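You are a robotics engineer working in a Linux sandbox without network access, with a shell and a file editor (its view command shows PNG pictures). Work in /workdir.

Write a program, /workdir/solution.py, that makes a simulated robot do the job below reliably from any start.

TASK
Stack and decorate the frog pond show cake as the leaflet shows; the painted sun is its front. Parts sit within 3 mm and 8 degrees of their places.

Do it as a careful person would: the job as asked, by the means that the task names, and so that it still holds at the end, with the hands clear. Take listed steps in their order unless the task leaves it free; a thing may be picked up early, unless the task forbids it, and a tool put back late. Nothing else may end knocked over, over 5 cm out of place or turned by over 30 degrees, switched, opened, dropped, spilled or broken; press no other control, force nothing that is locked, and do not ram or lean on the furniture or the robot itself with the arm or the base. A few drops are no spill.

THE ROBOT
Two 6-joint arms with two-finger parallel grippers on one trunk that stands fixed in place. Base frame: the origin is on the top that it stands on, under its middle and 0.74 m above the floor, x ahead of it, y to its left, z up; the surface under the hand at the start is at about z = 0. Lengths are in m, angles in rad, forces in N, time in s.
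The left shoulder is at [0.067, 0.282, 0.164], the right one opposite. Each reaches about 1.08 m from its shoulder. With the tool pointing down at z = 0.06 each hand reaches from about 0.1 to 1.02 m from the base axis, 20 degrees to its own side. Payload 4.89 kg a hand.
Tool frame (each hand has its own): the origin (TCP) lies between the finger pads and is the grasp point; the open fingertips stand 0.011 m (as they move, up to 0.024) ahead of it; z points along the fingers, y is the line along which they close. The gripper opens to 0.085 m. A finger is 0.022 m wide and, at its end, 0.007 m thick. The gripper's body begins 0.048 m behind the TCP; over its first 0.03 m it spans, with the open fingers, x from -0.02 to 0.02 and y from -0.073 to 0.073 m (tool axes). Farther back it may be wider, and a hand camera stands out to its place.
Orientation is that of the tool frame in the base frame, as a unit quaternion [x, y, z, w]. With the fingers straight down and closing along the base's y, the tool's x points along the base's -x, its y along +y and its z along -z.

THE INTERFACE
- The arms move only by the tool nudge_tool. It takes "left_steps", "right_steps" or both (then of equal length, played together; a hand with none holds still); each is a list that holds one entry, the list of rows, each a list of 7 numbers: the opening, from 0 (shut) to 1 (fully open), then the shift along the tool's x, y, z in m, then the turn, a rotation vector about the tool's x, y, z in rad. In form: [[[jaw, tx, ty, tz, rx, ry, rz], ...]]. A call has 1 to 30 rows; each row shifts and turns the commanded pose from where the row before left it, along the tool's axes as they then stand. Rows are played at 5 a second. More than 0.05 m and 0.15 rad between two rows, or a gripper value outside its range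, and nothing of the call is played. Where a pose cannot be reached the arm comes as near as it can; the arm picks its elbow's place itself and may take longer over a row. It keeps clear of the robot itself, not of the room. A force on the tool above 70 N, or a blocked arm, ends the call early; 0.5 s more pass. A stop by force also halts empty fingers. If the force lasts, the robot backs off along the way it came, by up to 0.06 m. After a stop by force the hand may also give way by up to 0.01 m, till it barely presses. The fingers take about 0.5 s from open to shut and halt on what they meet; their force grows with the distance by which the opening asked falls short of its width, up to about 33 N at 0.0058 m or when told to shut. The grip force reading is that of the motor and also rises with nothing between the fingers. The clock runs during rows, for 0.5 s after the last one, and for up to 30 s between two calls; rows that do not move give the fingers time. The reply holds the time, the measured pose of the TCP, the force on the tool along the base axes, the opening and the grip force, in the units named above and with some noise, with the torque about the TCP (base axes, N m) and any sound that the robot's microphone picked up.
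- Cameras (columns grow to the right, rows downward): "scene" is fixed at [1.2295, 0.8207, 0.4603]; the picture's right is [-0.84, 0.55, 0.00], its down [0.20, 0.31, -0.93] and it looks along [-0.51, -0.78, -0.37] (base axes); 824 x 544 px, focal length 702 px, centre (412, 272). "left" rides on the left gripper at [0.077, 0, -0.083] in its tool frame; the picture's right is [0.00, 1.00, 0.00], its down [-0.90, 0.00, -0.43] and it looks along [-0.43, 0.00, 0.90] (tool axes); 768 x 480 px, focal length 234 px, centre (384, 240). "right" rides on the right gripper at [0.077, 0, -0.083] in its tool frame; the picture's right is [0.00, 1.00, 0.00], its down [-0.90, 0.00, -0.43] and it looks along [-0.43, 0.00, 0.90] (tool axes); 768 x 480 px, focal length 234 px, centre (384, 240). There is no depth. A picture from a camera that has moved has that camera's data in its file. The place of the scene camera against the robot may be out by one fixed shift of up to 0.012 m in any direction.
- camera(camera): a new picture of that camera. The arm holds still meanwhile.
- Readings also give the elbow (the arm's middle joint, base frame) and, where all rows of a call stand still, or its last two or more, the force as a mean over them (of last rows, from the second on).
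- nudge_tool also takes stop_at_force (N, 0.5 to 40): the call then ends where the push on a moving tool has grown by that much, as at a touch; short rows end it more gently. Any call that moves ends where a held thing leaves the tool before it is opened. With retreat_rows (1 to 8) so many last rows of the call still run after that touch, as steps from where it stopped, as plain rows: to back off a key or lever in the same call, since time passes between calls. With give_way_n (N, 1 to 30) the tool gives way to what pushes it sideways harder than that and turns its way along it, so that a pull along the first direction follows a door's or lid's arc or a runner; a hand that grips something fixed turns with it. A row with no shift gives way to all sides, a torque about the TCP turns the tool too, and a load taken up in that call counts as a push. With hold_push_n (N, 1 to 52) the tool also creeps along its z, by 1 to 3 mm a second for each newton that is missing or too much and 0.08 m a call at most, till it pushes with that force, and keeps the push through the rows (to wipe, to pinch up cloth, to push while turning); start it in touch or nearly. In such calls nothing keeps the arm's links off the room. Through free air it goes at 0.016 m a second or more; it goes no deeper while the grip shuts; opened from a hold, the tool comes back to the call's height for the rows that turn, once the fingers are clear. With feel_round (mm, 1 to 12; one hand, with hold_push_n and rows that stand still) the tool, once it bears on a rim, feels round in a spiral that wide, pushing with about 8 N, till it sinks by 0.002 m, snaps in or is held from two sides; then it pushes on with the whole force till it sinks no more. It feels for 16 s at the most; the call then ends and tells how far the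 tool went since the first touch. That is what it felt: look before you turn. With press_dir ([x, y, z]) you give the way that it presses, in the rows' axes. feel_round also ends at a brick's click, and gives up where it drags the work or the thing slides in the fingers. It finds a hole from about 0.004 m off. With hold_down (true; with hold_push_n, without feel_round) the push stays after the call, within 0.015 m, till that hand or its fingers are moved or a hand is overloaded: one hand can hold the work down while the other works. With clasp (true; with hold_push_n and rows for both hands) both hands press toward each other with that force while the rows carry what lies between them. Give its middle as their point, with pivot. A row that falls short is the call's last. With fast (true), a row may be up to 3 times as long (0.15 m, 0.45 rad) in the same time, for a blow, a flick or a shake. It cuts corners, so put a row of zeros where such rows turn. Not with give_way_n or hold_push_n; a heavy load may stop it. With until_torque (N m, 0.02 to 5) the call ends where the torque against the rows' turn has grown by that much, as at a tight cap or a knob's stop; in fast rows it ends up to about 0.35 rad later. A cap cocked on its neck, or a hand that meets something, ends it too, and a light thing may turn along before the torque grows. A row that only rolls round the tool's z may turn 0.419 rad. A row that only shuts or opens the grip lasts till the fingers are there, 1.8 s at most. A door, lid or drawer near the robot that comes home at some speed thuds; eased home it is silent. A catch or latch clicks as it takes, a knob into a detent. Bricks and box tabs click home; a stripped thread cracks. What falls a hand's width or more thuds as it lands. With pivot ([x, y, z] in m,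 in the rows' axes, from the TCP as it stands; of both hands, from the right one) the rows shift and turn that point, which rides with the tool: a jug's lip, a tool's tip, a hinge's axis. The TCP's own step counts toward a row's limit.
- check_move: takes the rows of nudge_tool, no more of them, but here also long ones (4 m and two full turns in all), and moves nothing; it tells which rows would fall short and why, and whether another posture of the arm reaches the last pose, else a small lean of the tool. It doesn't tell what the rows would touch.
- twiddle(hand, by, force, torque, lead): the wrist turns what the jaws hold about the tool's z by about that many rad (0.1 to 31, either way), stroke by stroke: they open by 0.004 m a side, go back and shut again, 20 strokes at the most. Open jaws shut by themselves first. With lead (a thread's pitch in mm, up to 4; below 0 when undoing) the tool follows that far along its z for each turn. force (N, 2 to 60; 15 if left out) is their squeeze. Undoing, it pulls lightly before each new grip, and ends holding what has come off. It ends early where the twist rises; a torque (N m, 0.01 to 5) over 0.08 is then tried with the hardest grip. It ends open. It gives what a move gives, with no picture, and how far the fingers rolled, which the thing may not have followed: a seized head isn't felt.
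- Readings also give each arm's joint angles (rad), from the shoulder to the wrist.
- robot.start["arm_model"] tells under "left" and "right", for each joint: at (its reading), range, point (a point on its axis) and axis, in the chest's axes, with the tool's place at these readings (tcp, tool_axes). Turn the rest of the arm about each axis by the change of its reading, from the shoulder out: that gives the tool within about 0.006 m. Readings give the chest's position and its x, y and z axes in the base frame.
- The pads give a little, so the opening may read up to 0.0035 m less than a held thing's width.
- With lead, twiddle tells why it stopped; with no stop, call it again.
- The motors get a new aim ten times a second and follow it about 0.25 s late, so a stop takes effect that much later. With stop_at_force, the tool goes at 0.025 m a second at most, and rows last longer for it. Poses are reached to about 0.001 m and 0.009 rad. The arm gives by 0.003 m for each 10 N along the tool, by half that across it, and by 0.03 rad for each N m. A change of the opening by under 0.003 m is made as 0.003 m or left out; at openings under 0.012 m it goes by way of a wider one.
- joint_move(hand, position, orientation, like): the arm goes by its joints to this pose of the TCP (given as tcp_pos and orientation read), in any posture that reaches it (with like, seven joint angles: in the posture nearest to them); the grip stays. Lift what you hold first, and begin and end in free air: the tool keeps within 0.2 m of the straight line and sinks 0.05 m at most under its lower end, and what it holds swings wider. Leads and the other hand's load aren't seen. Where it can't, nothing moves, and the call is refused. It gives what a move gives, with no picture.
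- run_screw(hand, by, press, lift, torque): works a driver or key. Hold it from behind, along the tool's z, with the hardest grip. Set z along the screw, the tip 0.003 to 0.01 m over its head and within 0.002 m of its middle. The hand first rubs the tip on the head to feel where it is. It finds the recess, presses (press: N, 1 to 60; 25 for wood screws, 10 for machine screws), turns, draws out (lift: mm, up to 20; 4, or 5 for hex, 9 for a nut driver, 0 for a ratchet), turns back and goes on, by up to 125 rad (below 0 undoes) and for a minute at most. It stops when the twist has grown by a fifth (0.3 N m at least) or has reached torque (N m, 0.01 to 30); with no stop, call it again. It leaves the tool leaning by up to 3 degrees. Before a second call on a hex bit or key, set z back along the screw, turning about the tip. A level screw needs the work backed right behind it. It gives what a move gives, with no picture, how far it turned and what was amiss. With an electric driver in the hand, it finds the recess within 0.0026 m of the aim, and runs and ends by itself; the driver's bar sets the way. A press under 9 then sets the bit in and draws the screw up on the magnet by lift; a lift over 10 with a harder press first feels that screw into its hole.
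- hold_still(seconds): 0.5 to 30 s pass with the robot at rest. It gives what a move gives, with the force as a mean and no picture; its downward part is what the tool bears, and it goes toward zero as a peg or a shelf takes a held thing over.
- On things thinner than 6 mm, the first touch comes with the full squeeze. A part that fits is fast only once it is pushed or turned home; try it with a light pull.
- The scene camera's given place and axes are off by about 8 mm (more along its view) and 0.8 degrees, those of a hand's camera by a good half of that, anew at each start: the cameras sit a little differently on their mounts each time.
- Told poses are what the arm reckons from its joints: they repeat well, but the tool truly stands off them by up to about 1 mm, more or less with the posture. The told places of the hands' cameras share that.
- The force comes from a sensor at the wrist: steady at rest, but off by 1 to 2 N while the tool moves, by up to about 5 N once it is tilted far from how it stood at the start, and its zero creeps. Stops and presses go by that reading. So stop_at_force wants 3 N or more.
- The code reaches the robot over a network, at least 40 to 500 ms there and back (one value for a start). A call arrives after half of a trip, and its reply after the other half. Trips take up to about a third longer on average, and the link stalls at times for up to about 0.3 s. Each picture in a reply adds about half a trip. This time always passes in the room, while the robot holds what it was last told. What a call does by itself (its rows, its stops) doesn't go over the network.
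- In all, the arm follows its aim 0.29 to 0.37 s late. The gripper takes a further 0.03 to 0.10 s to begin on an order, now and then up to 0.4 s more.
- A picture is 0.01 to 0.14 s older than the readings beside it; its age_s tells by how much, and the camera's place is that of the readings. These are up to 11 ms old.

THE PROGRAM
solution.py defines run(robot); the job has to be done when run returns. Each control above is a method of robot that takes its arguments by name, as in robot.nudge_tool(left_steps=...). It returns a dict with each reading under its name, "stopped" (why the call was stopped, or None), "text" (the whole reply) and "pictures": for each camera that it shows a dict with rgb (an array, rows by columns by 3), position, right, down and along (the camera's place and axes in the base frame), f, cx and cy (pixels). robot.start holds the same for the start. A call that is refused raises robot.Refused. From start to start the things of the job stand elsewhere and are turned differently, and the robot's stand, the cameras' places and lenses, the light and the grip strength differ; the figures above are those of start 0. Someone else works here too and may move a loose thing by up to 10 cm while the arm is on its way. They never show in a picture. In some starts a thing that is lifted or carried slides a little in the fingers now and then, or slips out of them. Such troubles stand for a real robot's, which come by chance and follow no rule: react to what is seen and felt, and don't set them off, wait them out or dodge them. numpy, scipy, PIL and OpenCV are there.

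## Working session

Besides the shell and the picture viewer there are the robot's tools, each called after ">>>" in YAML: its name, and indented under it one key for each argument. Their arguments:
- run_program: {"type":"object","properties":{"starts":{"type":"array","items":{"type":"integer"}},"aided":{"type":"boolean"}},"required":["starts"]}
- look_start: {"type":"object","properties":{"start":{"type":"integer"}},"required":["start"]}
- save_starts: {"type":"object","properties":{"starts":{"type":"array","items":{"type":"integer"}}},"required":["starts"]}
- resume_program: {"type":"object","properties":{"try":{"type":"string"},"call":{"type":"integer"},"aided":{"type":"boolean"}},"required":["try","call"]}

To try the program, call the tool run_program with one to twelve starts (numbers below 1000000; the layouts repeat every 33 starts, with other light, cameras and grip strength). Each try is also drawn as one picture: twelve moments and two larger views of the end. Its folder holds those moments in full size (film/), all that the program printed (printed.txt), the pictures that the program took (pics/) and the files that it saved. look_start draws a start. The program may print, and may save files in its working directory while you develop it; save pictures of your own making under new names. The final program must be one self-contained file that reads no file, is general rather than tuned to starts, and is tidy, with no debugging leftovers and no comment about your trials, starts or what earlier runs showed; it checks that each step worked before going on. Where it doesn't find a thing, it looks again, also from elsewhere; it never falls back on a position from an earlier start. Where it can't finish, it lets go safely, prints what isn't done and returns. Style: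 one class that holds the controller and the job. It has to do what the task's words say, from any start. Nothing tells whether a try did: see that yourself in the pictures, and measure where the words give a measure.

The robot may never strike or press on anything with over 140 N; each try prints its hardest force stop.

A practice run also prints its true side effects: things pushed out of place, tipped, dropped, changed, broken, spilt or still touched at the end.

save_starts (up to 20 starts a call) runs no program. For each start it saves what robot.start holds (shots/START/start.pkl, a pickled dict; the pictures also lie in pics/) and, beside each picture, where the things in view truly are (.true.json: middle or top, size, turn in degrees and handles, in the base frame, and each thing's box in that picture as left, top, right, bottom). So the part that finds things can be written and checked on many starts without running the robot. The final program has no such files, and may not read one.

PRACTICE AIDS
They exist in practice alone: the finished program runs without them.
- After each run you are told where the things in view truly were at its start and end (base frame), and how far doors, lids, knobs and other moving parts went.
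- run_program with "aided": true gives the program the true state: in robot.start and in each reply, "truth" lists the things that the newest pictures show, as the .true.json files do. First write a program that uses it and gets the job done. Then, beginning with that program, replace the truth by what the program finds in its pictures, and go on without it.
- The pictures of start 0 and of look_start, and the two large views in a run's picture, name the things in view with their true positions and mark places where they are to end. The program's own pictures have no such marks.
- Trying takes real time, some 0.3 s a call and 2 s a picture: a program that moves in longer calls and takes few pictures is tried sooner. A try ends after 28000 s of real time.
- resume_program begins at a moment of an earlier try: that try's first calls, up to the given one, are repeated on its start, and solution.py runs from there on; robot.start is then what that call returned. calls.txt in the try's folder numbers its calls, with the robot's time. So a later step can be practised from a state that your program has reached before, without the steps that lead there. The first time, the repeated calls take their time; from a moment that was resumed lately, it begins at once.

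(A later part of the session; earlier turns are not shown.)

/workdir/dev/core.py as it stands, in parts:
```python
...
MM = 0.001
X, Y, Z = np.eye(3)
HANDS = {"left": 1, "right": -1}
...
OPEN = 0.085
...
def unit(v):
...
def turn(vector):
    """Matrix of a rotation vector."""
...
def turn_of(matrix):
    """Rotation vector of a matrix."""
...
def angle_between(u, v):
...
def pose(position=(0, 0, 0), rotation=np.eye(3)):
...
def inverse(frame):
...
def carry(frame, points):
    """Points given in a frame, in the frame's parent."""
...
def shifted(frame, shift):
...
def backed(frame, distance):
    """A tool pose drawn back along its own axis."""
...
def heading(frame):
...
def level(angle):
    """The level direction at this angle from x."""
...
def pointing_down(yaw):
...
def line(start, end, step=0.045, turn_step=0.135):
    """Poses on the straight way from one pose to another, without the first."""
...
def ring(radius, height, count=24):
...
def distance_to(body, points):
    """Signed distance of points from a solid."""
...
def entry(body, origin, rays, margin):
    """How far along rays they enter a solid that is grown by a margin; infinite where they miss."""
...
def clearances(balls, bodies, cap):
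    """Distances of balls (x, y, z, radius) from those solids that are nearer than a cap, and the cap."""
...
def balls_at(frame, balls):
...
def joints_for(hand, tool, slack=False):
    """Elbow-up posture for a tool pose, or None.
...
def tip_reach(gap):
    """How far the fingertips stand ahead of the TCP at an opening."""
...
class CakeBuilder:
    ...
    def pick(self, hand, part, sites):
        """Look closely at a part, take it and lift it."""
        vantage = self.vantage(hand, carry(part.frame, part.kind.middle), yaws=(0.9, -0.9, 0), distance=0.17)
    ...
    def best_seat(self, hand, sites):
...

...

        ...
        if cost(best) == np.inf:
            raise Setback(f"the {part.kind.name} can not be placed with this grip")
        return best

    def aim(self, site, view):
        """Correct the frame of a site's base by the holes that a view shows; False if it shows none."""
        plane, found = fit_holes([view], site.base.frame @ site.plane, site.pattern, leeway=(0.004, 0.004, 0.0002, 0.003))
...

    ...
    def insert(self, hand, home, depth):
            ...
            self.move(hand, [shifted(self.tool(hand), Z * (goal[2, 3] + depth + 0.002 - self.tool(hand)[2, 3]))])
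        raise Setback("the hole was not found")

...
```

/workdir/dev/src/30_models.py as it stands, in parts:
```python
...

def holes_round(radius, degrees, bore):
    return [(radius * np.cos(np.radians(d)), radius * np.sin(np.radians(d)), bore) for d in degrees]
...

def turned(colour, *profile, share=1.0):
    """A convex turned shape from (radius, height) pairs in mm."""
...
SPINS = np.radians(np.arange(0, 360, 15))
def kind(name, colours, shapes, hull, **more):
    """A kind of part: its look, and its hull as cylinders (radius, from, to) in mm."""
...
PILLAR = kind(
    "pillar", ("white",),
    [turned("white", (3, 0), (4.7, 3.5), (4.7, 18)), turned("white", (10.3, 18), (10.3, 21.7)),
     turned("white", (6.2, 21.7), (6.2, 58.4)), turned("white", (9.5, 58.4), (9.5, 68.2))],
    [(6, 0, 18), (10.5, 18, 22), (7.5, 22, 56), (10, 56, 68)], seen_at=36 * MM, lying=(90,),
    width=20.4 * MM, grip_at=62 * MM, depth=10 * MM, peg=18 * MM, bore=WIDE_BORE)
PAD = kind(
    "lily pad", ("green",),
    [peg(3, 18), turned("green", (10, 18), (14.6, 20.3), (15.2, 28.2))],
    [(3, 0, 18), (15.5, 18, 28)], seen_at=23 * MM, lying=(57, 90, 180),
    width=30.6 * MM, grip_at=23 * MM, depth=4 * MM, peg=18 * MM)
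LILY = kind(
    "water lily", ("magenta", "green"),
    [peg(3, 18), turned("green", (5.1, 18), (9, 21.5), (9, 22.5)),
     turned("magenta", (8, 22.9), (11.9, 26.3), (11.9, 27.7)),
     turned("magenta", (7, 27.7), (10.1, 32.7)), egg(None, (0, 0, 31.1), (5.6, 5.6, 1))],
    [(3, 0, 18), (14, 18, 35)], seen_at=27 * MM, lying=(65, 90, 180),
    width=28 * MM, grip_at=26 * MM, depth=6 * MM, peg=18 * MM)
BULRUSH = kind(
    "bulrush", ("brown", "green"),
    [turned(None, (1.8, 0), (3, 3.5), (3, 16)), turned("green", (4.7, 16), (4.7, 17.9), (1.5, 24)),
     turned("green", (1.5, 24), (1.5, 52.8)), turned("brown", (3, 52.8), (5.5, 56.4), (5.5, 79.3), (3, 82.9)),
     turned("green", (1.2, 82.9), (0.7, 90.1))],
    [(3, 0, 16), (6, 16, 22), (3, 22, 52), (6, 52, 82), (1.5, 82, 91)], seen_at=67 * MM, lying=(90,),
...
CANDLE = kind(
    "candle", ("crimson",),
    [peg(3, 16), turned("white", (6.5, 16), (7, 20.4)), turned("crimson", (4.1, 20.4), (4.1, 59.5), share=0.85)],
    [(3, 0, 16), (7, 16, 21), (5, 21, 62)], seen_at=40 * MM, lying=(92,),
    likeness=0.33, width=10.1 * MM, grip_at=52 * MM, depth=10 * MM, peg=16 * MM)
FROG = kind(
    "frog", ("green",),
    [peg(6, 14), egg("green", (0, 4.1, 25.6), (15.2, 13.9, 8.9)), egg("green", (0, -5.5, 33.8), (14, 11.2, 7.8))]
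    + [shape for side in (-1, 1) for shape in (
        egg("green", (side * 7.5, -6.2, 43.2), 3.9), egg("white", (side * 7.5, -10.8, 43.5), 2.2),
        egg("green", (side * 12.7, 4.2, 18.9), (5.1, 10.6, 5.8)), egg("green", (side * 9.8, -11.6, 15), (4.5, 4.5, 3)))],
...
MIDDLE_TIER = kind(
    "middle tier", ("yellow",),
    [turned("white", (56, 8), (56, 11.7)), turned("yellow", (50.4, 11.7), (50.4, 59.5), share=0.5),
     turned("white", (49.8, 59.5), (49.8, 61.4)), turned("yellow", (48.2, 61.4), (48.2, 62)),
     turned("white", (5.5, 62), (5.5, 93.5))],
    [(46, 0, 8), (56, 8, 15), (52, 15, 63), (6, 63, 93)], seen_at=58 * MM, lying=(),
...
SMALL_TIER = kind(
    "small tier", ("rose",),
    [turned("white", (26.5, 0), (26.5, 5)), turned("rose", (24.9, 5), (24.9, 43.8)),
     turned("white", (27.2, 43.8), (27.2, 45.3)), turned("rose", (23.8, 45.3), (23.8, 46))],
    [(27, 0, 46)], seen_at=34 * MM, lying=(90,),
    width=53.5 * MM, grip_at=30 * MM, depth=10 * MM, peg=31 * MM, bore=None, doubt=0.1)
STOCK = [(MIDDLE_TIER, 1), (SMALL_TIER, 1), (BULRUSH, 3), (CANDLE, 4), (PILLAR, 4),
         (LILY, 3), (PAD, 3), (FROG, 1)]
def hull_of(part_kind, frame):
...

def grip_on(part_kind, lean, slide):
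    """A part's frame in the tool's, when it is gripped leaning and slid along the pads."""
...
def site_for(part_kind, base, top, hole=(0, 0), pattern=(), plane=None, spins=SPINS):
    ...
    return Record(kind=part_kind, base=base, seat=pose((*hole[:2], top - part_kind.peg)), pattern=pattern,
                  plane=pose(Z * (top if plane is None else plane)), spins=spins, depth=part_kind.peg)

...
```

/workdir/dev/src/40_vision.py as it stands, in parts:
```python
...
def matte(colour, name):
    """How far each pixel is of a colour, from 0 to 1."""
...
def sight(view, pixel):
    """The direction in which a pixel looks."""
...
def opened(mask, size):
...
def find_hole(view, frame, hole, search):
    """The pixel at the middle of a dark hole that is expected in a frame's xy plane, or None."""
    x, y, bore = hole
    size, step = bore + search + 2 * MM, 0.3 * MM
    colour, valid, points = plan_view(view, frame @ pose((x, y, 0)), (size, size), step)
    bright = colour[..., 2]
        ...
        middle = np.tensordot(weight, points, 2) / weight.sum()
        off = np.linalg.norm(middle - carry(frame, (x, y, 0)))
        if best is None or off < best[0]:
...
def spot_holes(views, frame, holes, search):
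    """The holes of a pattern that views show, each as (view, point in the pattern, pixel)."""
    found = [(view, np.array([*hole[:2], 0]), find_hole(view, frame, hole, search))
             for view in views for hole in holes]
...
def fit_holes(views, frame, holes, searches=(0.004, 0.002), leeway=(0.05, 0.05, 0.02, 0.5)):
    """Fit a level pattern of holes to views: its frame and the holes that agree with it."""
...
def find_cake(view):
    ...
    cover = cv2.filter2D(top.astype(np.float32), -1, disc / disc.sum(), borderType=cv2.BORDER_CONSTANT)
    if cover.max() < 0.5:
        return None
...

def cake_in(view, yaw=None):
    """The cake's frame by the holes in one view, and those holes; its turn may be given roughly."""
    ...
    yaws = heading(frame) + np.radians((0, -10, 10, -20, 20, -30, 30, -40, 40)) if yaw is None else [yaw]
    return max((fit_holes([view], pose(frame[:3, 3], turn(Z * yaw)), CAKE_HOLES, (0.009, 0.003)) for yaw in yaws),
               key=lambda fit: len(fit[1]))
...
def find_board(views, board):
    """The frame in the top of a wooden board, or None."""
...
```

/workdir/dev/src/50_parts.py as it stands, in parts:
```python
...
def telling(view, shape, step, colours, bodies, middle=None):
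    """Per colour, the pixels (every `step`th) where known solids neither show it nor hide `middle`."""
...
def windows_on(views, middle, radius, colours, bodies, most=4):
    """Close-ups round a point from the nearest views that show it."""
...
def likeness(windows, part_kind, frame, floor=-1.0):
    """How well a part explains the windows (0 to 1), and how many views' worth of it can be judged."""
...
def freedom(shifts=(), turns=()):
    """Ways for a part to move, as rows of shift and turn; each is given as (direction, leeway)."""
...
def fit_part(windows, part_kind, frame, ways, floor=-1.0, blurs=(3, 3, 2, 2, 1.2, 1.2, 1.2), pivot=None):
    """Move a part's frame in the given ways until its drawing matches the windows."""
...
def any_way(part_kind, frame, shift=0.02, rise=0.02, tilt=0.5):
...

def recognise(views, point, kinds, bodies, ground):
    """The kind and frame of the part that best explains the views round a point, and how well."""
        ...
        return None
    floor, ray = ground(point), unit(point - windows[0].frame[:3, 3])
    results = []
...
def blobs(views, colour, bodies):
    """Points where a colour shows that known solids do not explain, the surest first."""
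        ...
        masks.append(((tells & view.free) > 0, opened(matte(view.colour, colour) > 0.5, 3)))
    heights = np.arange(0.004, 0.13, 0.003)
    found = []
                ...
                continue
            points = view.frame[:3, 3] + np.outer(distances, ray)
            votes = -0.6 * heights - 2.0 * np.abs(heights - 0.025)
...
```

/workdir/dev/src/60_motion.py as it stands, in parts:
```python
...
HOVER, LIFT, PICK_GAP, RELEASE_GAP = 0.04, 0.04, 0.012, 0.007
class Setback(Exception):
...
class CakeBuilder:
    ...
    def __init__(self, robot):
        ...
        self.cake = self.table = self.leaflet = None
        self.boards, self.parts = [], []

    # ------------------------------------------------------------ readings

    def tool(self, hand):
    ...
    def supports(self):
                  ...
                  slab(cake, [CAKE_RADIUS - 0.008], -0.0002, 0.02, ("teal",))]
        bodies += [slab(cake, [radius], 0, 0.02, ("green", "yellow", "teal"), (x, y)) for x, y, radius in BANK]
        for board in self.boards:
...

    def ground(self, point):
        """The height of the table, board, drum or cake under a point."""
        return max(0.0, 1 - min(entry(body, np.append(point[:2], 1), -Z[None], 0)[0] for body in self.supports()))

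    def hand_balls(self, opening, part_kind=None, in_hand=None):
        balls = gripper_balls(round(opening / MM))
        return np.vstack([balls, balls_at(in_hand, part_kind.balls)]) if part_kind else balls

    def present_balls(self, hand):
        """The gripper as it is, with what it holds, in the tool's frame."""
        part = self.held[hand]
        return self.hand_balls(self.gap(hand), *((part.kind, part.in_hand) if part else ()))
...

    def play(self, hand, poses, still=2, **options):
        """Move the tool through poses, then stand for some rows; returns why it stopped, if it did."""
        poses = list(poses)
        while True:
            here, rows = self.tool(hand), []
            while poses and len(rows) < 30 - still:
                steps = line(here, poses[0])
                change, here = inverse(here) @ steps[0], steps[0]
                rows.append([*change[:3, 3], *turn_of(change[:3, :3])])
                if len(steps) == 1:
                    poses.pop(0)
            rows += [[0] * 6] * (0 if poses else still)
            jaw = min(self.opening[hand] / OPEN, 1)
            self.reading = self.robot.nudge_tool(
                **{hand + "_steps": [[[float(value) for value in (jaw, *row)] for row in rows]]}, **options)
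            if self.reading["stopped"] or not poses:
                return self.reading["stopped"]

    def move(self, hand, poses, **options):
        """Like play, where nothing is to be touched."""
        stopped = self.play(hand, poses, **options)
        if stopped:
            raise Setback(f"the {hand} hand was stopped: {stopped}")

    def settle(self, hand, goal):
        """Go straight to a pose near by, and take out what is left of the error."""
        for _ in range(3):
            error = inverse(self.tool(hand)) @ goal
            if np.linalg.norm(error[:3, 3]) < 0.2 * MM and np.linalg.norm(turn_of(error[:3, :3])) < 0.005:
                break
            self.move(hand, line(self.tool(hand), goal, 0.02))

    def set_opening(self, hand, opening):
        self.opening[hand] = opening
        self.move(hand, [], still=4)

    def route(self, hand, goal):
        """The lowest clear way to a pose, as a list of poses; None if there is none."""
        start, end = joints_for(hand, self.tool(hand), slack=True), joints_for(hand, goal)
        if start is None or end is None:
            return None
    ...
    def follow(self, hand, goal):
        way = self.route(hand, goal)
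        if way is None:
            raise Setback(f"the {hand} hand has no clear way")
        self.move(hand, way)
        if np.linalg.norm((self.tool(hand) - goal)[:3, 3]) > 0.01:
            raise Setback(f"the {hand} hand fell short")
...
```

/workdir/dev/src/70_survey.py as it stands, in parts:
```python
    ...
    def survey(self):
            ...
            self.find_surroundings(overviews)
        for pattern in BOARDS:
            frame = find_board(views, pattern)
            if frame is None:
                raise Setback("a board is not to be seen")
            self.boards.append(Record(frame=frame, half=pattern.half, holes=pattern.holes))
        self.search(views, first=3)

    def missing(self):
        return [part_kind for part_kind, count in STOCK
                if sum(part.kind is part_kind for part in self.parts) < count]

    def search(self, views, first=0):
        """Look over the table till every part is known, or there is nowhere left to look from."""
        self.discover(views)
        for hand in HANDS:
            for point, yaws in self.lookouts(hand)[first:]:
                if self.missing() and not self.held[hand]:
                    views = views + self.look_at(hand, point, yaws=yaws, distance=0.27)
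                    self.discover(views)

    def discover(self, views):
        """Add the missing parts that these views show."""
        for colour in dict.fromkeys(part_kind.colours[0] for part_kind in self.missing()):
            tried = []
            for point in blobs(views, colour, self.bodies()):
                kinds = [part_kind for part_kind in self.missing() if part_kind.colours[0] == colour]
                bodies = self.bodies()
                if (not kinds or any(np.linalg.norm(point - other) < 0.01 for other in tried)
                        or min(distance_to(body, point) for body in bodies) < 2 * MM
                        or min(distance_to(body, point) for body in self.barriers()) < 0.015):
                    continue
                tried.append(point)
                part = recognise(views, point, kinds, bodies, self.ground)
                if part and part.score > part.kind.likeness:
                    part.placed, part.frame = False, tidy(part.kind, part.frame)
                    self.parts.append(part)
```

```bash
cd /workdir/dev; python - <<'E'
def sub(p,*pairs):
    s=open(p).read()
    for a,b in pairs:
        assert a in s,(p,a)
        s=s.replace(a,b)
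    open(p,'w').write(s)
def between(p,a,b,new):
    s=open(p).read();i=s.index(a);j=s.index(b,i) if b else len(s)
    open(p,'w').write(s[:i]+new+s[j:])

p='src/30_models.py'
between(p,'def holes_round','def turned','''def holes_round(radius, degrees, bore, height=0.0):
    """Holes on a circle, each as (x, y, z, radius)."""
    return [(*(radius * level(np.radians(angle)) + Z * height), bore) for angle in degrees]


NARROW_BORE, WIDE_BORE = 0.0032, 0.0062

# The cake's frame lies in its top, with y toward the bank and the sun at -y.
CAKE_TOP, CAKE_RADIUS, DRUM_RADIUS = 0.082, 0.096, 0.121
BANK = holes_round(0.068, range(38, 143, 26), 0.03)
PILLAR_HOLES = holes_round(0.0396, (45, 135, 225, 315), WIDE_BORE)
PAD_HOLES = holes_round(0.077, (0, 216, 288), NARROW_BORE)
LILY_HOLES = holes_round(0.077, (180, 252, 324), NARROW_BORE)
BULRUSH_HOLES = holes_round(0.077, (90, 58, 122), NARROW_BORE)
CAKE_HOLES = PILLAR_HOLES + PAD_HOLES + LILY_HOLES + BULRUSH_HOLES
PILLAR_TOPS = holes_round(0.0396, (45, 135, 225, 315), 0.0052, 0.050)
TIER_HOLES = holes_round(0.040, (0, 90, 180, 270), NARROW_BORE, 0.062)
CANDLE_HOLES = holes_round(0.040, (0, 90, 180, 270), NARROW_BORE, 0.104)
FROG_HOLE = (0, 0, 0.150, WIDE_BORE)
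DOWEL_TOP = (0, 0, 0.135)
LEAFLET_SIZE, LEAFLET_LEAN = (0.424, 0.306), np.radians(30)
BOARDS = [
    Record(half=(0.119, 0.089), height=0.024,
           holes=[(x, y, 0, NARROW_BORE) for x in (-0.093, 0.031, 0.093) for y in (-0.062, 0, 0.062)]
           + [(-0.031, 0, 0, WIDE_BORE)]),
    Record(half=(0.104, 0.049), height=0.028,
           holes=[(x, y, 0, WIDE_BORE if x < 0 else NARROW_BORE)
                  for x in (-0.081, -0.027, 0.027, 0.081) for y in (-0.027, 0.027)])]


''')
sub(p,('grip_at=23 * MM, depth=4 * MM','grip_at=24 * MM, depth=3.4 * MM'),('grip_at=26 * MM, depth=6 * MM','grip_at=26 * MM, depth=5 * MM'))
between(p,'def grip_on',None,'''def upright(frame):
    return frame[2, 2] > 0.9


def spun(frame, angle):
    return frame @ pose(rotation=turn(Z * angle))


# Each grip is (effort, lean of the part in the hand, slide along the pads, share of the full depth).
GRIPS = sorted((1.2 * lean ** 2 + 30 * abs(slide) + 1.2 * (1 - share), lean, slide, share)
               for lean in np.radians(np.arange(-120, 121, 15))
               for slide in (0, -0.006, 0.006) for share in (1, 0.6, 0.3))


def grip_on(part_kind, lean, slide, share):
    """A part's frame in the tool's, for one of the grips."""
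    point = (slide, 0, tip_reach(part_kind.width) - share * part_kind.depth)
    return pose(point, turn(Y * lean) @ pointing_down(0)) @ pose(-Z * part_kind.grip_at)


def grip_spins(part):
    """The turns about its axis at which a part may be taken: a lying one only with level fingers."""
    x, y, z = part.frame[2, :3]
    return part.kind.spins if abs(z) > 0.9 else np.array([0, np.pi]) - np.arctan2(y, x)


def standoff(part_kind, in_hand):
    """How far short of home a pegged part is let go, so that the fingertips stay off the surface."""
    tips = carry(inverse(in_hand), [(x, 0, tip_reach(part_kind.width)) for x in (-0.011, 0.011)])
    return max(0, part_kind.peg + 2.5 * MM - tips[:, 2].min()) if part_kind.bore else 0


def site_for(part_kind, base, mouth, marks, spins=SPINS):
    """A place for a part on a base. Its foot enters at the point `mouth`; the holes `marks` show the way."""
    return Record(kind=part_kind, base=base, seat=pose(np.array(mouth[:3]) - Z * part_kind.peg), marks=marks,
                  spins=spins, depth=part_kind.peg)


def seats_of(sites):
    """All frames that a part may take in some sites, each with its site."""
    return [(site, spun(site.base.frame @ site.seat, spin)) for site in sites for spin in site.spins]


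def release_pose(site, seat, in_hand):
    """The tool's pose for letting go of a part in a seat."""
    return shifted(seat, Z * (standoff(site.kind, in_hand) if site.depth else 0)) @ inverse(in_hand)


def sits_in(part, site):
    """Whether a part is in its place in a site."""
    off = inverse(site.base.frame @ site.seat) @ part.frame
    return (np.linalg.norm(carry(off, Z * part.kind.seen_at) - Z * part.kind.seen_at) < 3 * MM
            and angle_between(Z, off[:3, 2]) < 0.1 and (part.kind.round or abs(heading(off)) < 0.09))


PECKS = [np.zeros(3)] + [point for radius, count in ((0.0017, 6), (0.0033, 12)) for point in ring(radius, 0, count)]


''')

p='src/40_vision.py'
sub(p,('''    """The pixel at the middle of a dark hole that is expected in a frame's xy plane, or None."""
    x, y, bore = hole
''','''    """The pixel at the middle of a dark hole that is expected at a place in a frame, or None."""
    *place, bore = hole
'''),('frame @ pose((x, y, 0)), (size, size)','frame @ pose(place), (size, size)'),('carry(frame, (x, y, 0))','carry(frame, place)'),
('np.array([*hole[:2], 0])','np.array(hole[:3])'),
('if cover.max() < 0.5:','if cover.max() < 0.25:'),
('def cake_in(view, yaw=None):','def cake_in(view, yaw=None, holes=CAKE_HOLES):'),
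('turn(Z * yaw)), CAKE_HOLES, (0.009','turn(Z * yaw)), holes, (0.009'))

p='src/50_parts.py'
between(p,'    heights = np.arange(0.004','            points = view','''    heights = np.arange(0.004, 0.1, 0.003)
    found = []
    for view, (tells, shown) in zip(views, masks):
        _, _, stats, centres = cv2.connectedComponentsWithStats((tells & shown).astype(np.uint8))
        for area, centre in zip(stats[1:, 4], centres[1:]):
            ray = sight(view, centre)
            if ray[2] > -0.35:
                continue
            reach = min(view.frame[2, 3] / -ray[2], *(entry(body, view.frame[:3, 3], ray[None], 0)[0] for body in bodies))
            distances = reach + heights / ray[2]
            size = area * (distances[5] / view.f) ** 2 * (ray @ view.frame[:3, 2]) ** 3
            if size < 50 * MM ** 2:
                continue
''')

p='src/60_motion.py'
sub(p,('''        self.boards, self.parts = [], []
''','''        self.boards, self.parts = [], []
        self.marks = CAKE_HOLES
        self.last_seen, self.unseen = None, 0
'''),('for x, y, radius in BANK','for x, y, _, radius in BANK'))
between(p,'    def ground','    def hand_balls','''    def ground(self, point):
        """The height of the table, board, drum, cake or stacked tier under a point."""
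        bodies = self.supports() + [body for part in self.parts if part.placed and not part.kind.bore
                                    for body in hull_of(part.kind, part.frame)]
        start = point + Z * 0.02
        return max(0.0, start[2] - min(entry(body, start, -Z[None], 0)[0] for body in bodies))

    def ground_of(self, part):
        return self.ground(carry(part.frame, Z * part.kind.seen_at))

''')
between(p,'    def play','    def route','''    def play(self, hand, poses, still=2, **options):
        """Move the tool through poses, then stand for some rows; returns why it stopped, if it did."""
        poses = list(poses)
        while True:
            here, rows = self.tool(hand), []
            while poses and len(rows) < 30 - still:
                steps = line(here, poses[0])
                change, here = inverse(here) @ steps[0], steps[0]
                rows.append([*change[:3, 3], *turn_of(change[:3, :3])])
                if len(steps) == 1:
                    poses.pop(0)
            rows += [[0] * 6] * (0 if poses else still)
            jaw = min(self.opening[hand] / OPEN, 1)
            try:
                self.reading = self.robot.nudge_tool(
                    **{hand + "_steps": [[[float(value) for value in (jaw, *row)] for row in rows]]}, **options)
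            except self.robot.Refused as refusal:
                raise Setback(f"a move was refused: {refusal}") from refusal
            if self.reading["stopped"] or not poses:
                return self.reading["stopped"]

    def move(self, hand, poses, **options):
        """Like play, where nothing is to be touched."""
        stopped = self.play(hand, poses, **options)
        if stopped:
            raise Setback(f"the {hand} hand was stopped: {stopped}")

    def shift(self, hand, way, step=0.012, **options):
        self.move(hand, line(self.tool(hand), shifted(self.tool(hand), way), step), **options)

    def settle(self, hand, goal, tolerance=0.25 * MM):
        """Go straight to a pose near by, and take out what is left of the error."""
        for _ in range(3):
            error = inverse(self.tool(hand)) @ goal
            if np.linalg.norm(error[:3, 3]) < tolerance and np.linalg.norm(turn_of(error[:3, :3])) < 25 * tolerance:
                break
            self.move(hand, line(self.tool(hand), goal, 0.015))

    def set_opening(self, hand, opening):
        self.opening[hand] = opening
        self.move(hand, [], still=4)

''')
sub(p,('''    def route(self, hand, goal):
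        """The lowest clear way to a pose, as a list of poses; None if there is none."""
        start, end = joints_for(hand, self.tool(hand), slack=True), joints_for(hand, goal)
''','''    def route(self, hand, origin, goal):
        """The lowest clear way between two poses, as a list of poses; None if there is none."""
        start, end = joints_for(hand, origin, slack=True), joints_for(hand, goal)
'''),
('''        way = self.route(hand, goal)
        if way is None:
            raise Setback(f"the {hand} hand has no clear way")
        self.move(hand, way)
''','''        here = self.tool(hand)
        for stops in ([], [shifted(here, Z * 0.1)], [shifted(goal, Z * 0.1)],
                      [shifted(here, Z * 0.18), shifted(goal, Z * 0.1)], [self.parking(hand)]):
            legs = [self.route(hand, *leg) for leg in zip([here] + stops, stops + [goal])]
            if all(legs):
                break
        else:
            raise Setback(f"the {hand} hand has no clear way")
        self.move(hand, sum(legs, []))
'''))

p='src/70_survey.py'
between(p,'        for pattern in BOARDS:',None,'''        for pattern in BOARDS:
            frame = find_board(views, pattern)
            if frame is None:
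                raise Setback("a board is not to be seen")
            self.boards.append(Record(frame=frame, half=pattern.half, height=pattern.height, holes=pattern.holes))
        self.discover(views)
        self.search([(hand, *spot) for hand in HANDS for spot in self.lookouts(hand)[3:]], views)

    def missing(self):
        """The kind of each part whose place is not known."""
        return [part_kind for part_kind, count in STOCK
                for _ in range(count - sum(part.kind is part_kind for part in self.parts))]

    def search(self, spots, views=()):
        """Look at some spots till every part is known."""
        for hand, point, yaws in spots:
            if self.missing():
                views = [*views, *self.look_at(hand, point, yaws=yaws, distance=0.27)]
                self.discover(views)
        self.unseen = len(self.missing())

    def search_again(self):
        """Look round the place where a part was last seen, then over the whole table."""
        point = self.cake.frame[:3, 3] if self.last_seen is None else self.last_seen
        hands = sorted(HANDS, key=lambda hand: -HANDS[hand] * point[1])
        views = []
        for yaws in ((0, 0.5, -0.5), (1.4, -1.4, 0.9, -0.9)):
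            if not views or self.missing():
                views += self.look_at(hands[0], point, yaws=yaws, distance=0.27)
                self.check_supports(hands[0], views[-1:])
                self.discover(views)
        self.search([(hand, *spot) for hand in hands
                     for spot in sorted(self.lookouts(hand), key=lambda spot: np.linalg.norm(spot[0] - point))], views)

    def discover(self, views):
        """Add the missing parts that these views show."""
        for colour in dict.fromkeys(part_kind.colours[0] for part_kind in self.missing()):
            tried = []
            for point in blobs(views, colour, self.bodies()):
                kinds = [part_kind for part_kind, _ in STOCK
                         if part_kind.colours[0] == colour and any(part_kind is other for other in self.missing())]
                bodies = self.bodies()
                if (not kinds or any(np.linalg.norm(point - other) < 0.01 for other in tried)
                        or min(distance_to(body, point) for body in bodies) < 2 * MM
                        or min(distance_to(body, point) for body in self.barriers()) < 0.015):
                    continue
                tried.append(point)
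                part = recognise(views, point, kinds, bodies, self.ground(point))
                if part and part.score > part.kind.likeness:
                    self.parts.append(Record(kind=part.kind, frame=part.frame, score=part.score, placed=False))

''')
sub('src/50_parts.py',('def recognise(views, point, kinds, bodies, ground):','def recognise(views, point, kinds, bodies, floor):'),
('floor, ray = ground(point), unit(point - windows[0].frame[:3, 3])','ray = unit(point - windows[0].frame[:3, 3])'))
E
cat > src/75_watch.py <<'E'
    # ------------------------------------------------------------ keeping track

    def loose(self):
        return [part for part in self.parts if not part.placed and all(part is not held for held in self.held.values())]

    def known(self, part):
        return any(part is other for other in self.parts)

    def forget(self, part):
        point = carry(part.frame, part.kind.middle)
        self.last_seen = np.append(point[:2], self.ground(point))
        self.parts = [other for other in self.parts if other is not part]

    def windows(self, part, views, frame=None):
        middle = carry(part.frame if frame is None else frame, part.kind.middle)
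        return windows_on(views, middle, part.kind.radius, part.kind.colours, self.bodies(part))

    def cake_strayed(self, view):
        """Whether a view shows the pond where the cake should not be."""
        tells = telling(view, view.free.shape, 4, ("teal",), self.bodies())[..., 0] & (view.free[2::4, 2::4] > 0)
        stray = opened(tells & (matte(view.colour[2::4, 2::4], "teal") > 0.5), 3)
        return stray.sum() * (4 * (view.frame[2, 3] - CAKE_TOP) / view.f) ** 2 > 400 * MM ** 2

    def move_cake(self, frame):
        """Note a new frame for the cake and for all that it bears."""
        change = frame @ inverse(self.cake.frame)
        for thing in [self.cake] + [part for part in self.parts if part.placed]:
            thing.frame = change @ thing.frame

    def find_cake_again(self, hand, view):
        """Find the cake in this view or, failing that, from straight above."""
        enough = 5 if self.marks is CAKE_HOLES else 3
        for attempt in range(4):
            frame, found = cake_in(view, heading(self.cake.frame), self.marks)
            if frame is not None and len(found) < enough:
                frame, found = max([(frame, found), cake_in(view, None, self.marks)],
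                                   key=lambda fit: len(fit[1]) >= enough)
            if len(found) >= enough or frame is not None and attempt == 3:
                return self.move_cake(pose((*frame[:2, 3], CAKE_TOP), frame[:3, :3]))
            if frame is not None and attempt:
                self.move_cake(pose((*frame[:2, 3], CAKE_TOP), self.cake.frame[:3, :3]))
            self.shift(hand, Z * 0.02, still=0)
            view, = self.look_at(hand, self.cake.frame[:3, 3], distance=0.4 - 0.05 * attempt) or [self.look(hand)]
        raise Setback("the cake is not to be seen")

    def check_supports(self, hand, views):
        """Place the cake and the boards anew where these views show them elsewhere."""
        for view in views:
            for board in self.boards:
                frame = find_board([view], board)
                if frame is not None and len(spot_holes([view], frame, board.holes, 2 * MM)) >= 4:
                    board.frame = frame
            if self.cake_strayed(view):
                self.find_cake_again(hand, view)

    def watch(self, hand):
        """A new view; whatever it shows to have been moved is looked for again."""
        view = self.look(hand)
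        if self.cake_strayed(view):
            self.find_cake_again(hand, view)
        for part in self.loose():
            if np.linalg.norm((part.frame - view.frame)[:3, 3]) < 0.3:
                score, judged = likeness(self.windows(part, [view]), part.kind, part.frame, self.ground_of(part))
                if judged > 0.7 and score < 0.15:
                    self.forget(part)
        return view

    def refit(self, part, views):
        """Fit a known part to close views; False if they do not show it there."""
        part_kind, windows, floor = part.kind, self.windows(part, views), self.ground_of(part)
        if not windows:
            return False

        def fitted(frame):
            frame = fit_part(windows, part_kind, frame, any_way(part_kind, frame, rise=0.003, tilt=0.15), floor)
            return likeness(windows, part_kind, frame, floor)[0], frame

        score, frame = fitted(part.frame)
        if score < part_kind.likeness + 0.25:
            guess = recognise(views, carry(frame, Z * part_kind.seen_at), [part_kind], self.bodies(part), floor)
            other = fitted(guess.frame) if guess else (0, None)
            if other[0] > score + 0.03:
                score, frame = other
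        if upright(frame):
            erect = self.stand_up(part_kind, windows, frame, floor)
            if frame[2, 2] > 0.996 or likeness(windows, part_kind, erect, floor)[0] > score - part_kind.doubt:
                frame = erect
        part.score, judged = likeness(windows, part_kind, frame, floor)
        if part.score < part_kind.likeness or judged < 0.3:
            return False
        part.frame = frame
        return part_kind is not MIDDLE_TIER or self.fit_tier(part, views)

    def stand_up(self, part_kind, windows, frame, floor):
        """The best fit of a part that stands straight, on the floor or in a hole in it."""
        point = carry(frame, Z * part_kind.seen_at)
        ray = unit(point - windows[0].frame[:3, 3])
        holes = [carry(base.frame, hole[:3]) for base in self.boards for hole in base.holes]
        holes += [carry(self.cake.frame, hole[:3]) for hole in CAKE_HOLES + CANDLE_HOLES + [FROG_HOLE, DOWEL_TOP]]
        ways = freedom([(X, 0.02), (Y, 0.02)], [(Z, 0.5)] * (not part_kind.round))
        fits = []
        for foot in [floor] + [floor - part_kind.peg] * bool(floor > 0.02):
            start = point + ray * (foot + part_kind.seen_at - point[2]) / min(ray[2], -0.4)
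            fit = fit_part(windows, part_kind, pose((*start[:2], foot), turn(Z * heading(frame))), ways, floor,
                           (3, 2, 1.2, 1.2, 1.2))
            in_hole = np.linalg.norm(np.array(holes) - (*fit[:2, 3], floor), axis=1).min() < 4 * MM
            fits.append((likeness(windows, part_kind, fit, floor)[0] + 0.25 * (foot < floor and in_hole), fit))
        return max(fits, key=lambda item: item[0])[1]

    def fit_tier(self, part, views):
        """Place the middle tier exactly, and find its turn, by its candle holes."""
        fits = [fit_holes(views, spun(part.frame, yaw), TIER_HOLES, (0.006, 0.002), (0.01, 0.01, 0.0003, 0.3))
                for yaw in np.radians(range(0, 90, 10))]
        frame, found = max(fits, key=lambda fit: len(fit[1]))
        if len(found) >= 3:
            part.frame = frame
        return len(found) >= 3

E
cat > src/80_job.py <<'E'
    # ------------------------------------------------------------ planning a grip

    def pick_cost(self, hand, part_kind, tool, bodies):
        if tool[2, 2] > -0.28:
            return np.inf
        cost = self.crowding(hand, [tool, backed(tool, 0.02), backed(tool, HOVER)],
                             self.hand_balls(part_kind.width + PICK_GAP), bodies)
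        if cost < np.inf:
            cost += 0.3 * self.crowding(hand, [tool, shifted(tool, Z * LIFT)], self.hand_balls(part_kind.width), bodies)
        across = max(0, HANDS[hand] * (self.cake.frame[1, 3] - tool[1, 3]) - 0.08)
        return cost + 15 * across + 0.05 * np.linalg.norm(turn_of(self.tool(hand)[:3, :3].T @ tool[:3, :3]))

    def place_cost(self, hand, site, tool, bodies):
        if tool[2, 2] > -0.28:
            return np.inf
        return self.crowding(hand, [tool, backed(tool, 0.02), backed(tool, HOVER), shifted(tool, Z * (site.depth + HOVER))],
                             self.hand_balls(site.kind.width + RELEASE_GAP), bodies)

    def plan(self, hand, part, sites, limit=np.inf):
        """The cheapest grip that takes a part to one of some sites at less than a limit, or None."""
        part_kind, bodies, seats, best = part.kind, self.bodies(part), seats_of(sites), None
        fingers, hull = self.hand_balls(part_kind.width + PICK_GAP), hull_of(part_kind, np.eye(4))
        least_place = 0.0
        for effort, *grip in GRIPS:
            if effort + least_place >= limit:
                break
            straight, places = grip_on(part_kind, *grip), {}
            short = standoff(part_kind, straight) * bool(sites[0].depth)
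            if short > part_kind.peg / 2 or clearances(balls_at(inverse(straight), fingers), hull, 0.01).min() < MM:
                continue
            for spin in grip_spins(part):
                in_hand = spun(straight, spin)
                tool = part.frame @ inverse(in_hand)
                cost = effort + 100 * short + self.pick_cost(hand, part_kind, tool, bodies)
                for site, seat in seats if cost + least_place < limit else ():
                    place = shifted(seat, Z * short) @ inverse(in_hand)
                    key = (place.round(3) + 0.0).tobytes()
                    if key not in places:
                        places[key] = self.place_cost(hand, site, place, bodies)
                    if cost + places[key] < limit:
                        limit = cost + places[key]
                        best = Record(cost=limit, tool=tool, in_hand=in_hand, hand=hand, part=part, sites=sites)
            if best and places:
                least_place = max(least_place, min(*places.values(), best.cost) - 0.8)
        return best

    def board_sites(self, part_kind):
        """The free holes in the boards that fit a kind of part."""
        sites = [site_for(part_kind, board, hole, board.holes)
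                 for board in self.boards for hole in board.holes if hole[3] == part_kind.bore]
        bodies = [body for part in self.loose() for body in hull_of(part.kind, part.frame)]
        return [site for site in sites
                if all(distance_to(body, carry(site.base.frame @ site.seat, Z * (site.depth + 0.008))) > 0.025
                       for body in bodies)]

    def table_sites(self, part):
        """Roomy places on the table where a part may be laid on its side, or a tier stood up."""
        points = self.cake.frame[:3, 3] * (1, 0, 0) + [
            (x, y, 0.02) for x in np.arange(-0.15, 0.16, 0.03) for y in np.arange(-0.45, 0.46, 0.03)]
        room = np.min([distance_to(body, points) for body in self.barriers() + self.bodies(part)[len(self.barriers()) + 1:]]
                      + [(self.table.half - np.abs(carry(inverse(self.table.frame), points)[:, :2])).min(1) - 0.05], axis=0)
        sites = []
        for _ in range(3):
            spot = points[np.argmax(np.minimum(room, 0.09) - 0.03 * np.linalg.norm(points - part.frame[:3, 3], axis=1))]
            room[np.linalg.norm(points - spot, axis=1) < 0.12] = -1
            for tilt in part.kind.lying[0] + np.array([0, 8]) if part.kind.bore else [0]:
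                for yaw in SPINS[::2]:
                    seat = pose(spot, turn(Z * yaw) @ turn(Y * np.radians(tilt))) @ pose(-part.kind.middle)
                    seat = shifted(seat, Z * (MM - carry(seat, part.kind.balls[:, :3])[:, 2].min()))
                    spins = (0, np.pi) if part.kind.round else SPINS
                    sites.append(Record(kind=part.kind, base=Record(frame=np.eye(4)), seat=seat, marks=(), spins=spins, depth=0))
        return sites

    def choose(self, sites):
        """The plan for the next part: straight to a site or, at a price, to a rest where it can be taken anew."""
        part_kind = sites[0].kind
        parts = sorted((part for part in self.loose() if part.kind is part_kind),
                       key=lambda part: (upright(part.frame), part.frame[1, 3]))
        for batch in ([part for part in parts if not upright(part.frame)], parts):
            best = None
            for stage, price in enumerate((0, 2.5, 12)):
                for part in batch:
                    if best and best.cost < max(price + 1, 3.5) or stage and part.rests >= 3:
                        continue
                    targets = (sites if stage == 0 else self.board_sites(part_kind) if stage == 1
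                               else self.table_sites(part))
                    for hand in sorted(HANDS, key=lambda hand: -HANDS[hand] * part.frame[1, 3]) if targets else ():
                        extra = price + 2 * part.failures[hand] + 20 * bool(stage and upright(part.frame))
                        plan = self.plan(hand, part, targets, best.cost - extra if best else np.inf)
                        if plan:
                            best, plan.cost = plan, plan.cost + extra
                        if best and best.cost < 3.5:
                            break
            if best:
                return best
        raise Setback(f"no {part_kind.name} can be found and gripped")

    # ------------------------------------------------------------ picking

    def pick(self, hand, part, sites):
        """Look closely at a part, take it and lift it."""
        name, views = part.kind.name, []
        goal = self.vantage(hand, carry(part.frame, part.kind.middle), yaws=(0.9, -0.9, 0), distance=0.17)
        self.opening[hand] = part.kind.width + PICK_GAP
        for _ in range(5):
            if goal is not None:
                self.travel(hand, goal)
                views = views[-2:] + [self.watch(hand)]
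                if not self.known(part) or not self.refit(part, views):
                    self.forget(part)
                    raise Setback(f"the {name} is not where it was")
                if len(self.missing()) > self.unseen:
                    raise Setback("a part has been moved")
            plan = self.plan(hand, part, sites)
            if plan is None:
                raise Setback(f"there is no grip on the {name}")
            goal = backed(plan.tool, HOVER)
            if len(views) > 1 and len(line(self.tool(hand), goal, 0.012, 0.3)) == 1:
                break
        self.travel(hand, goal)
        self.move(hand, line(goal, plan.tool, 0.012))
        self.settle(hand, plan.tool, 0.5 * MM)
        self.picked_at = self.tool(hand)
        part.in_hand = shifted(plan.in_hand, (inverse(self.picked_at) @ plan.tool)[:3, 3] * (1, 0, 1))
        self.held[hand] = part
        self.set_opening(hand, 0)
        self.shift(hand, Z * LIFT, still=0)
        if not self.holds(hand):
            raise Setback(f"the {name} was missed")

    def holds(self, hand):
        return self.gap(hand) > 0.004

    def check_grip(self, hand, view):
        """Fit the held part's place in the hand to a view; returns how far its tip has moved aside."""
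        part, tool = self.held[hand], self.tool(hand)
        part_kind, before = part.kind, tool @ part.in_hand
        windows = self.windows(part, [view], before)
        if likeness(windows, part_kind, before)[1] < 0.2:
            return 0.0
        across, pivot = tool[:3, 1], carry(before, Z * part_kind.grip_at)
        ahead, yaw = unit(np.cross(across, Z)), [(Z, 0.2)] * (not part_kind.round)
        sliding = freedom([(across, 0.0008), (Z, 0.005)], [(ahead, 0.01)] + yaw)
        turning = freedom([(ahead, 0.004), (across, 0.002), (Z, 0.006)], [(across, 0.2), (ahead, 0.03)] + yaw)

        def fitted(start, ways, handicap):
            frame = fit_part(windows, part_kind, start, ways, pivot=pivot)
            return likeness(windows, part_kind, frame)[0] - handicap, frame

        fits = [fitted(shifted(before, -Z * slide), sliding, 3 * slide) for slide in (0, 0.008)]
        fits.append(fitted(max(fits, key=lambda fit: fit[0])[1], turning, 0.06))
        if max(fit[0] for fit in fits) < part_kind.likeness + 0.15:
            fits += [fitted(pose(pivot, turn(across * angle)) @ pose(-pivot) @ before, turning, 0.1)
                     for angle in (-0.9, -0.6, -0.3, 0.3, 0.6, 0.9)]
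        part.score, frame = max(fits, key=lambda fit: fit[0])
        if part.score < 0.8 * part_kind.likeness:
            raise Setback(f"the {part_kind.name} does not show in the hand")
        part.in_hand = inverse(tool) @ frame
        return np.linalg.norm((frame - before)[:2, 3])

    # ------------------------------------------------------------ placing

    def best_seat(self, hand, sites):
        """The site and the frame on its base that suit the present grip best."""
        part, bodies, here = self.held[hand], self.bodies(), self.tool(hand)

        def cost(option):
            tool = release_pose(*option, part.in_hand)
            return (self.place_cost(hand, option[0], tool, bodies) + 2 * np.linalg.norm((tool - here)[:2, 3])
                    + 0.2 * np.linalg.norm(turn_of(here[:3, :3].T @ tool[:3, :3])))

        site, seat = min(seats_of(sites), key=cost)
        if cost((site, seat)) == np.inf:
            raise Setback(f"the {part.kind.name} can not be placed with this grip")
        return site, inverse(site.base.frame) @ seat

    def aim(self, site, view):
        """Correct the frame of a site's base by the holes that a view shows; False if it shows none."""
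        frame, found = fit_holes([view], site.base.frame, site.marks, leeway=(0.004, 0.004, 0.0002, 0.003))
        if found and site.base is self.cake:
            self.move_cake(frame)
        elif found:
            site.base.frame = frame
        return bool(found) or not site.marks

    def aim_from_aside(self, hand, site):
        """Aim with the camera over the site, where the held part does not hide it."""
        for yaws in ((0, 0.5, -0.5), (1.4, -1.4)):
            views = self.look_at(hand, carry(site.base.frame, site.seat[:3, 3] + Z * site.depth), yaws=yaws, distance=0.25)
            self.check_supports(hand, views)
            if any(self.aim(site, view) for view in views):
                return
        raise Setback(f"the place for the {site.kind.name} does not show")

    def put(self, hand, sites):
        """Take the held part to one of some sites, seat it and let go."""
        part, aimed = self.held[hand], False
        if part.kind is MIDDLE_TIER and sites[0].marks:
            self.aim_from_aside(hand, sites[0])
            aimed = True
        for _ in range(5):
            site, seat = self.best_seat(hand, sites)
            self.travel(hand, shifted(site.base.frame @ seat, Z * (site.depth + HOVER)) @ inverse(part.in_hand))
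            view = self.look(hand)
            if not self.holds(hand):
                raise Setback(f"the {part.kind.name} has slipped out")
            slid = self.check_grip(hand, view)
            if self.cake_strayed(view):
                self.find_cake_again(hand, view)
            elif not (aimed or self.aim(site, view)):
                self.aim_from_aside(hand, site)
                aimed = True
            elif slid < 0.003:
                break
        else:
            raise Setback(f"the {part.kind.name} can not be lined up")
        seat = site.base.frame @ seat
        if site.depth:
            self.insert(hand, seat @ inverse(part.in_hand), site.depth, standoff(part.kind, part.in_hand))
        else:
            self.set_down(hand, seat @ inverse(part.in_hand))
        part.frame = seat
        self.release(hand)
        if site.depth:
            self.confirm(hand, part, site)
        else:
            self.forget(part)

    def lower(self, hand, height, free):
        """Lower the tool gently to a height, giving way to a hole's mouth; True if it bears on something."""
        for _ in range(4):
            here = self.tool(hand)
            stopped = self.play(hand, line(here, shifted(here, Z * (height - here[2, 3])), 0.002), still=3, stop_at_force=6)
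            if not self.holds(hand):
                raise Setback("the part has slipped out")
            push = self.force(hand) - free
            aside = np.linalg.norm(push[:2])
            if stopped or push[2] < 1.8 or aside < max(0.45 * push[2], 1) or self.tool(hand)[2, 3] < height + 0.0005:
                break
            self.shift(hand, push * (1, 1, 0) * 0.6 * MM / aside)
        return bool(stopped) or push[2] >= 1.8

    def insert(self, hand, home, depth, short):
        """Lower the held part home, or to `short` of it, feeling round for the hole if it does not go in."""
        floor, mouth = home[2, 3], home[2, 3] + depth
        for peck, shift in enumerate(PECKS):
            self.settle(hand, shifted(home, shift + Z * (depth + 0.004)))
            if peck == 0:
                self.move(hand, [], still=3)
                free = self.force(hand)
            if not self.lower(hand, mouth - 0.003, free):
                bears = self.lower(hand, floor + short if short > MM else floor - 0.0015, free)
                if not bears and short <= MM and not self.lower(hand, floor - 0.004, free):
                    raise Setback("nothing bears the part")
                if self.tool(hand)[2, 3] < floor + 0.6 * depth:
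                    return self.check_entry(hand) if peck else None
            if peck == 0 and self.tool(hand)[2, 3] > mouth + 0.0025:
                raise Setback("the part bears too early")
            self.shift(hand, Z * (mouth + 0.006 - self.tool(hand)[2, 3]), still=0)
        raise Setback("the hole was not found")

    def check_entry(self, hand):
        """Make sure that the held part went in rather than gave way in the fingers."""
        if self.check_grip(hand, self.look(hand)) > 0.004:
            raise Setback("the part has turned in the hand")

    def set_down(self, hand, goal):
        self.settle(hand, shifted(goal, Z * 0.01), MM)
        self.play(hand, line(self.tool(hand), goal, 0.002), stop_at_force=4)

    def release(self, hand):
        self.set_opening(hand, min(self.gap(hand) + RELEASE_GAP, OPEN))
        self.held[hand] = None
        self.shift(hand, -HOVER * self.tool(hand)[:3, 2], 0.015)

    def confirm(self, hand, part, site):
        """Look at a part that has been let go; it is forgotten if it does not show in its site."""
        part_kind, seat = part.kind, part.frame
        floor = seat[2, 3] + site.depth * bool(part_kind.bore)
        ways = freedom([(X, 0.0004), (Y, 0.0004), (Z, 0.004)], [(Z, 0.2)] * (not part_kind.round))
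        views = [self.watch(hand)]
        for yaws in ((0.9, -0.9, 0), (-1.4, 1.4), None):
            windows = self.windows(part, views)
            if windows:
                part.frame = fit_part(windows, part_kind, seat, ways, floor)
                part.score, judged = likeness(windows, part_kind, part.frame, floor)
                if part_kind.round and likeness(windows, part_kind, seat, floor)[0] > part.score - 0.08:
                    part.frame = seat
                if self.known(part) and judged > 0.3 and part.score > part_kind.likeness and (
                        yaws is None or site.base is not self.cake or sits_in(part, site)):
                    return
            if yaws:
                views += self.look_at(hand, carry(seat, part_kind.middle), yaws=yaws)
        self.forget(part)

    # ------------------------------------------------------------ setbacks

    def recover(self):
        """Draw the hands out of whatever they were at, and note a part that has been lost."""
        for hand in HANDS:
            part, tool = self.held[hand], self.tool(hand)
            if part is None and tool[2, 3] > 0.3:
                continue
            away = shifted(tool, Z * LIFT) if part else backed(tool, HOVER)
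            cramped = clearances(balls_at(tool, self.present_balls(hand)), self.bodies(), 0.02).min() < 0.015
            self.play(hand, line(tool, away, 0.012) if cramped else [], still=4)
            if part and not self.holds(hand):
                self.held[hand], part.frame = None, tool @ part.in_hand
                self.forget(part)

    def deliver(self, hand, sites):
        """Put the held part into a site; failing that, into a board or back where it was."""
        part = self.held[hand]
        for targets in (sites, sites, sites, self.board_sites(part.kind)):
            if self.held[hand] and targets:
                try:
                    self.put(hand, targets)
                    part.rests += targets[0].base is not self.cake
                except Setback as setback:
                    print(f"setback: {setback}")
                    self.recover()
        self.put_back(hand)

    def put_back(self, hand):
        part = self.held[hand]
        if part:
            self.travel(hand, shifted(self.picked_at, Z * LIFT))
            self.play(hand, line(self.tool(hand), self.picked_at, 0.002), stop_at_force=4)
            part.frame = self.tool(hand) @ part.in_hand
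            self.release(hand)
            self.forget(part)

    # ------------------------------------------------------------ the job

    def vacant(self, sites):
        """Those sites that still lack their part; parts that sit in theirs are noted as placed."""
        for site in sites:
            for part in self.loose():
                if part.kind is site.kind and sits_in(part, site):
                    part.placed = site.filled = True
        return [site for site in sites if not site.filled]

    def fill(self, sites):
        """Put a part of the right kind into each of some sites."""
        for _ in range(8 + 3 * len(sites)):
            try:
                for hand in HANDS:
                    self.put_back(hand)
                if len(self.missing()) > self.unseen or not any(part.kind is sites[0].kind for part in self.loose()):
                    self.search_again()
                if self.vacant(sites):
                    plan = self.choose(self.vacant(sites))
                    plan.part.failures[plan.hand] += 1
                    self.pick(plan.hand, plan.part, plan.sites)
                    plan.part.failures[plan.hand] -= 1
                    self.deliver(plan.hand, plan.sites)
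            except Setback as setback:
                print(f"setback: {setback}")
                self.recover()
            if not self.vacant(sites):
                return
        raise Setback(f"the {sites[0].kind.name} can not be placed")

    def steps(self):
        """The leaflet's steps, each as its sites and the holes by which the cake is known meanwhile."""
        def sites(part_kind, mouths, marks, spins=SPINS):
            return [site_for(part_kind, self.cake, mouth, marks, spins) for mouth in mouths]

        return [(sites(PILLAR, PILLAR_HOLES, CAKE_HOLES), CAKE_HOLES),
                (sites(PAD, PAD_HOLES, CAKE_HOLES), CAKE_HOLES + PILLAR_TOPS),
                (sites(LILY, LILY_HOLES, CAKE_HOLES), CAKE_HOLES + PILLAR_TOPS),
                (sites(BULRUSH, BULRUSH_HOLES, CAKE_HOLES), CAKE_HOLES + PILLAR_TOPS),
                (sites(MIDDLE_TIER, [(0, 0, PILLAR_TOPS[0][2])], PILLAR_TOPS, SPINS[::6]), PILLAR_TOPS),
                (sites(SMALL_TIER, [DOWEL_TOP], CANDLE_HOLES), CANDLE_HOLES),
                (sites(FROG, [FROG_HOLE], [FROG_HOLE], [0]), CANDLE_HOLES + [FROG_HOLE]),
                (sites(CANDLE, CANDLE_HOLES, CANDLE_HOLES), CANDLE_HOLES)]

    def finish(self):
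        """Empty both hands and take them out of the way."""
        for hand in HANDS:
            for action in (self.put_back, lambda hand: self.follow(hand, self.parking(hand))):
                try:
                    action(hand)
                except Setback as setback:
                    print(f"setback: {setback}")

    def build(self):
        """Do the whole job, and say what is left undone."""
        try:
            self.survey()
            for sites, self.marks in self.steps():
                self.fill(sites)
        except Setback as setback:
            print(f"giving up: {setback}")
        self.finish()
        for part_kind, count in STOCK:
            placed = sum(part.placed and part.kind is part_kind for part in self.parts)
            if placed < count:
                print(f"not done: {count - placed} x {part_kind.name}")


def run(robot):
    CakeBuilder(robot).build()
E
python - <<'E'
def sub(p,*pairs):
    s=open(p).read()
    for a,b in pairs:
        assert a in s,(p,a)
        s=s.replace(a,b)
    open(p,'w').write(s)
sub('/workdir/dev/src/30_models.py',('spins=spins, depth=part_kind.peg)','spins=spins, depth=part_kind.peg, filled=False)'))
sub('/workdir/dev/src/70_survey.py',('score=part.score, placed=False))','score=part.score, placed=False,\n                                             rests=0, failures=dict.fromkeys(HANDS, 0)))'))
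sub('/workdir/dev/src/60_motion.py',('self.last_seen, self.unseen = None, 0','self.last_seen = self.picked_at = None\n        self.unseen = 0'))
E
cat m1.py; sh mk.sh m1.py; python t3.py 009_start0 2>&1 | tail -30
```

```text
def main(b):
    b.survey()
    print(len(b.parts), [k.name for k in b.missing()])
left [10, 13, 13, 13, 7, 0, 6] [ 0.0004  0.0012 -0.0067] [-0.08 -0.19 -0.34] 0.13 [0.    0.    0.001] -105.41
right [4, 13, 13, 13, 9, 0, 0] [ 0.0014  0.0002 -0.0025] [ 0.05 -0.   -0.07] 0.13 [-0.0011 -0.     -0.0023] -105.35
  middle tier [ 0.648 -0.321  0.044] 2.0 0.71 e tier [ 0.6  0.6 -2.7] 0
  small tier [ 0.835 -0.338  0.023] 2.2 0.74 e tier [ 1.2 -0.  -0.4] 0
  bulrush [0.661 0.253 0.054] 0.4 0.71
  bulrush [0.662 0.315 0.054] 0.4 0.6
  bulrush [0.661 0.377 0.054] 1.0 0.6
  candle [ 0.791 -0.205  0.042] 2.6 0.58 candle [ 0.4  1.  -0.7] 0
  candle [ 0.796 -0.152  0.042] 0.6 0.57 candle [-0.1  0.4 -0.6] 0
  candle [ 0.85  -0.156  0.042] 2.1 0.56 candle [ 0.5  0.7 -0.7] 0
  candle [ 0.846 -0.21   0.042] 2.0 0.53 candle [ 1.1 -0.1 -0.8] 0
  pillar [ 0.923 -0.112  0.035] 1.9 0.87 pillar [-0.4  0.4  1.4] 0
  pillar [ 0.602 -0.12   0.035] 0.6 0.91 pillar [-0.3  1.3  0.6] 0
  pillar [ 0.813 -0.27   0.035] 1.0 0.89 pillar [-0.7  1.8  1.4] 0
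  pillar [ 0.906 -0.189  0.035] 1.1 0.87 pillar [-0.5  0.4  1. ] 0
  water lily [ 0.926 -0.051  0.018] 5.3 0.75 r lily [ 0.9 -0.3 -0.5] 0
  water lily [0.549 0.351 0.016] 2.8 0.66 r lily [-0.6  1.5 -1.9] 0
  water lily [0.92  0.352 0.018] 5.3 0.65
  lily pad [0.927 0.271 0.015] 3.6 0.95 ly pad [-0.6 -0.6  0.8] 0
  lily pad [0.934 0.181 0.015] 2.1 0.96 ly pad [-0.6 -0.3  0.8] 0
  frog [0.607 0.274 0.024] 2.5 0.82
  lily pad [0.644 0.477 0.014] 2.8 0.93 ly pad [-0.6  0.3  0.4] 0
0 missing []
```

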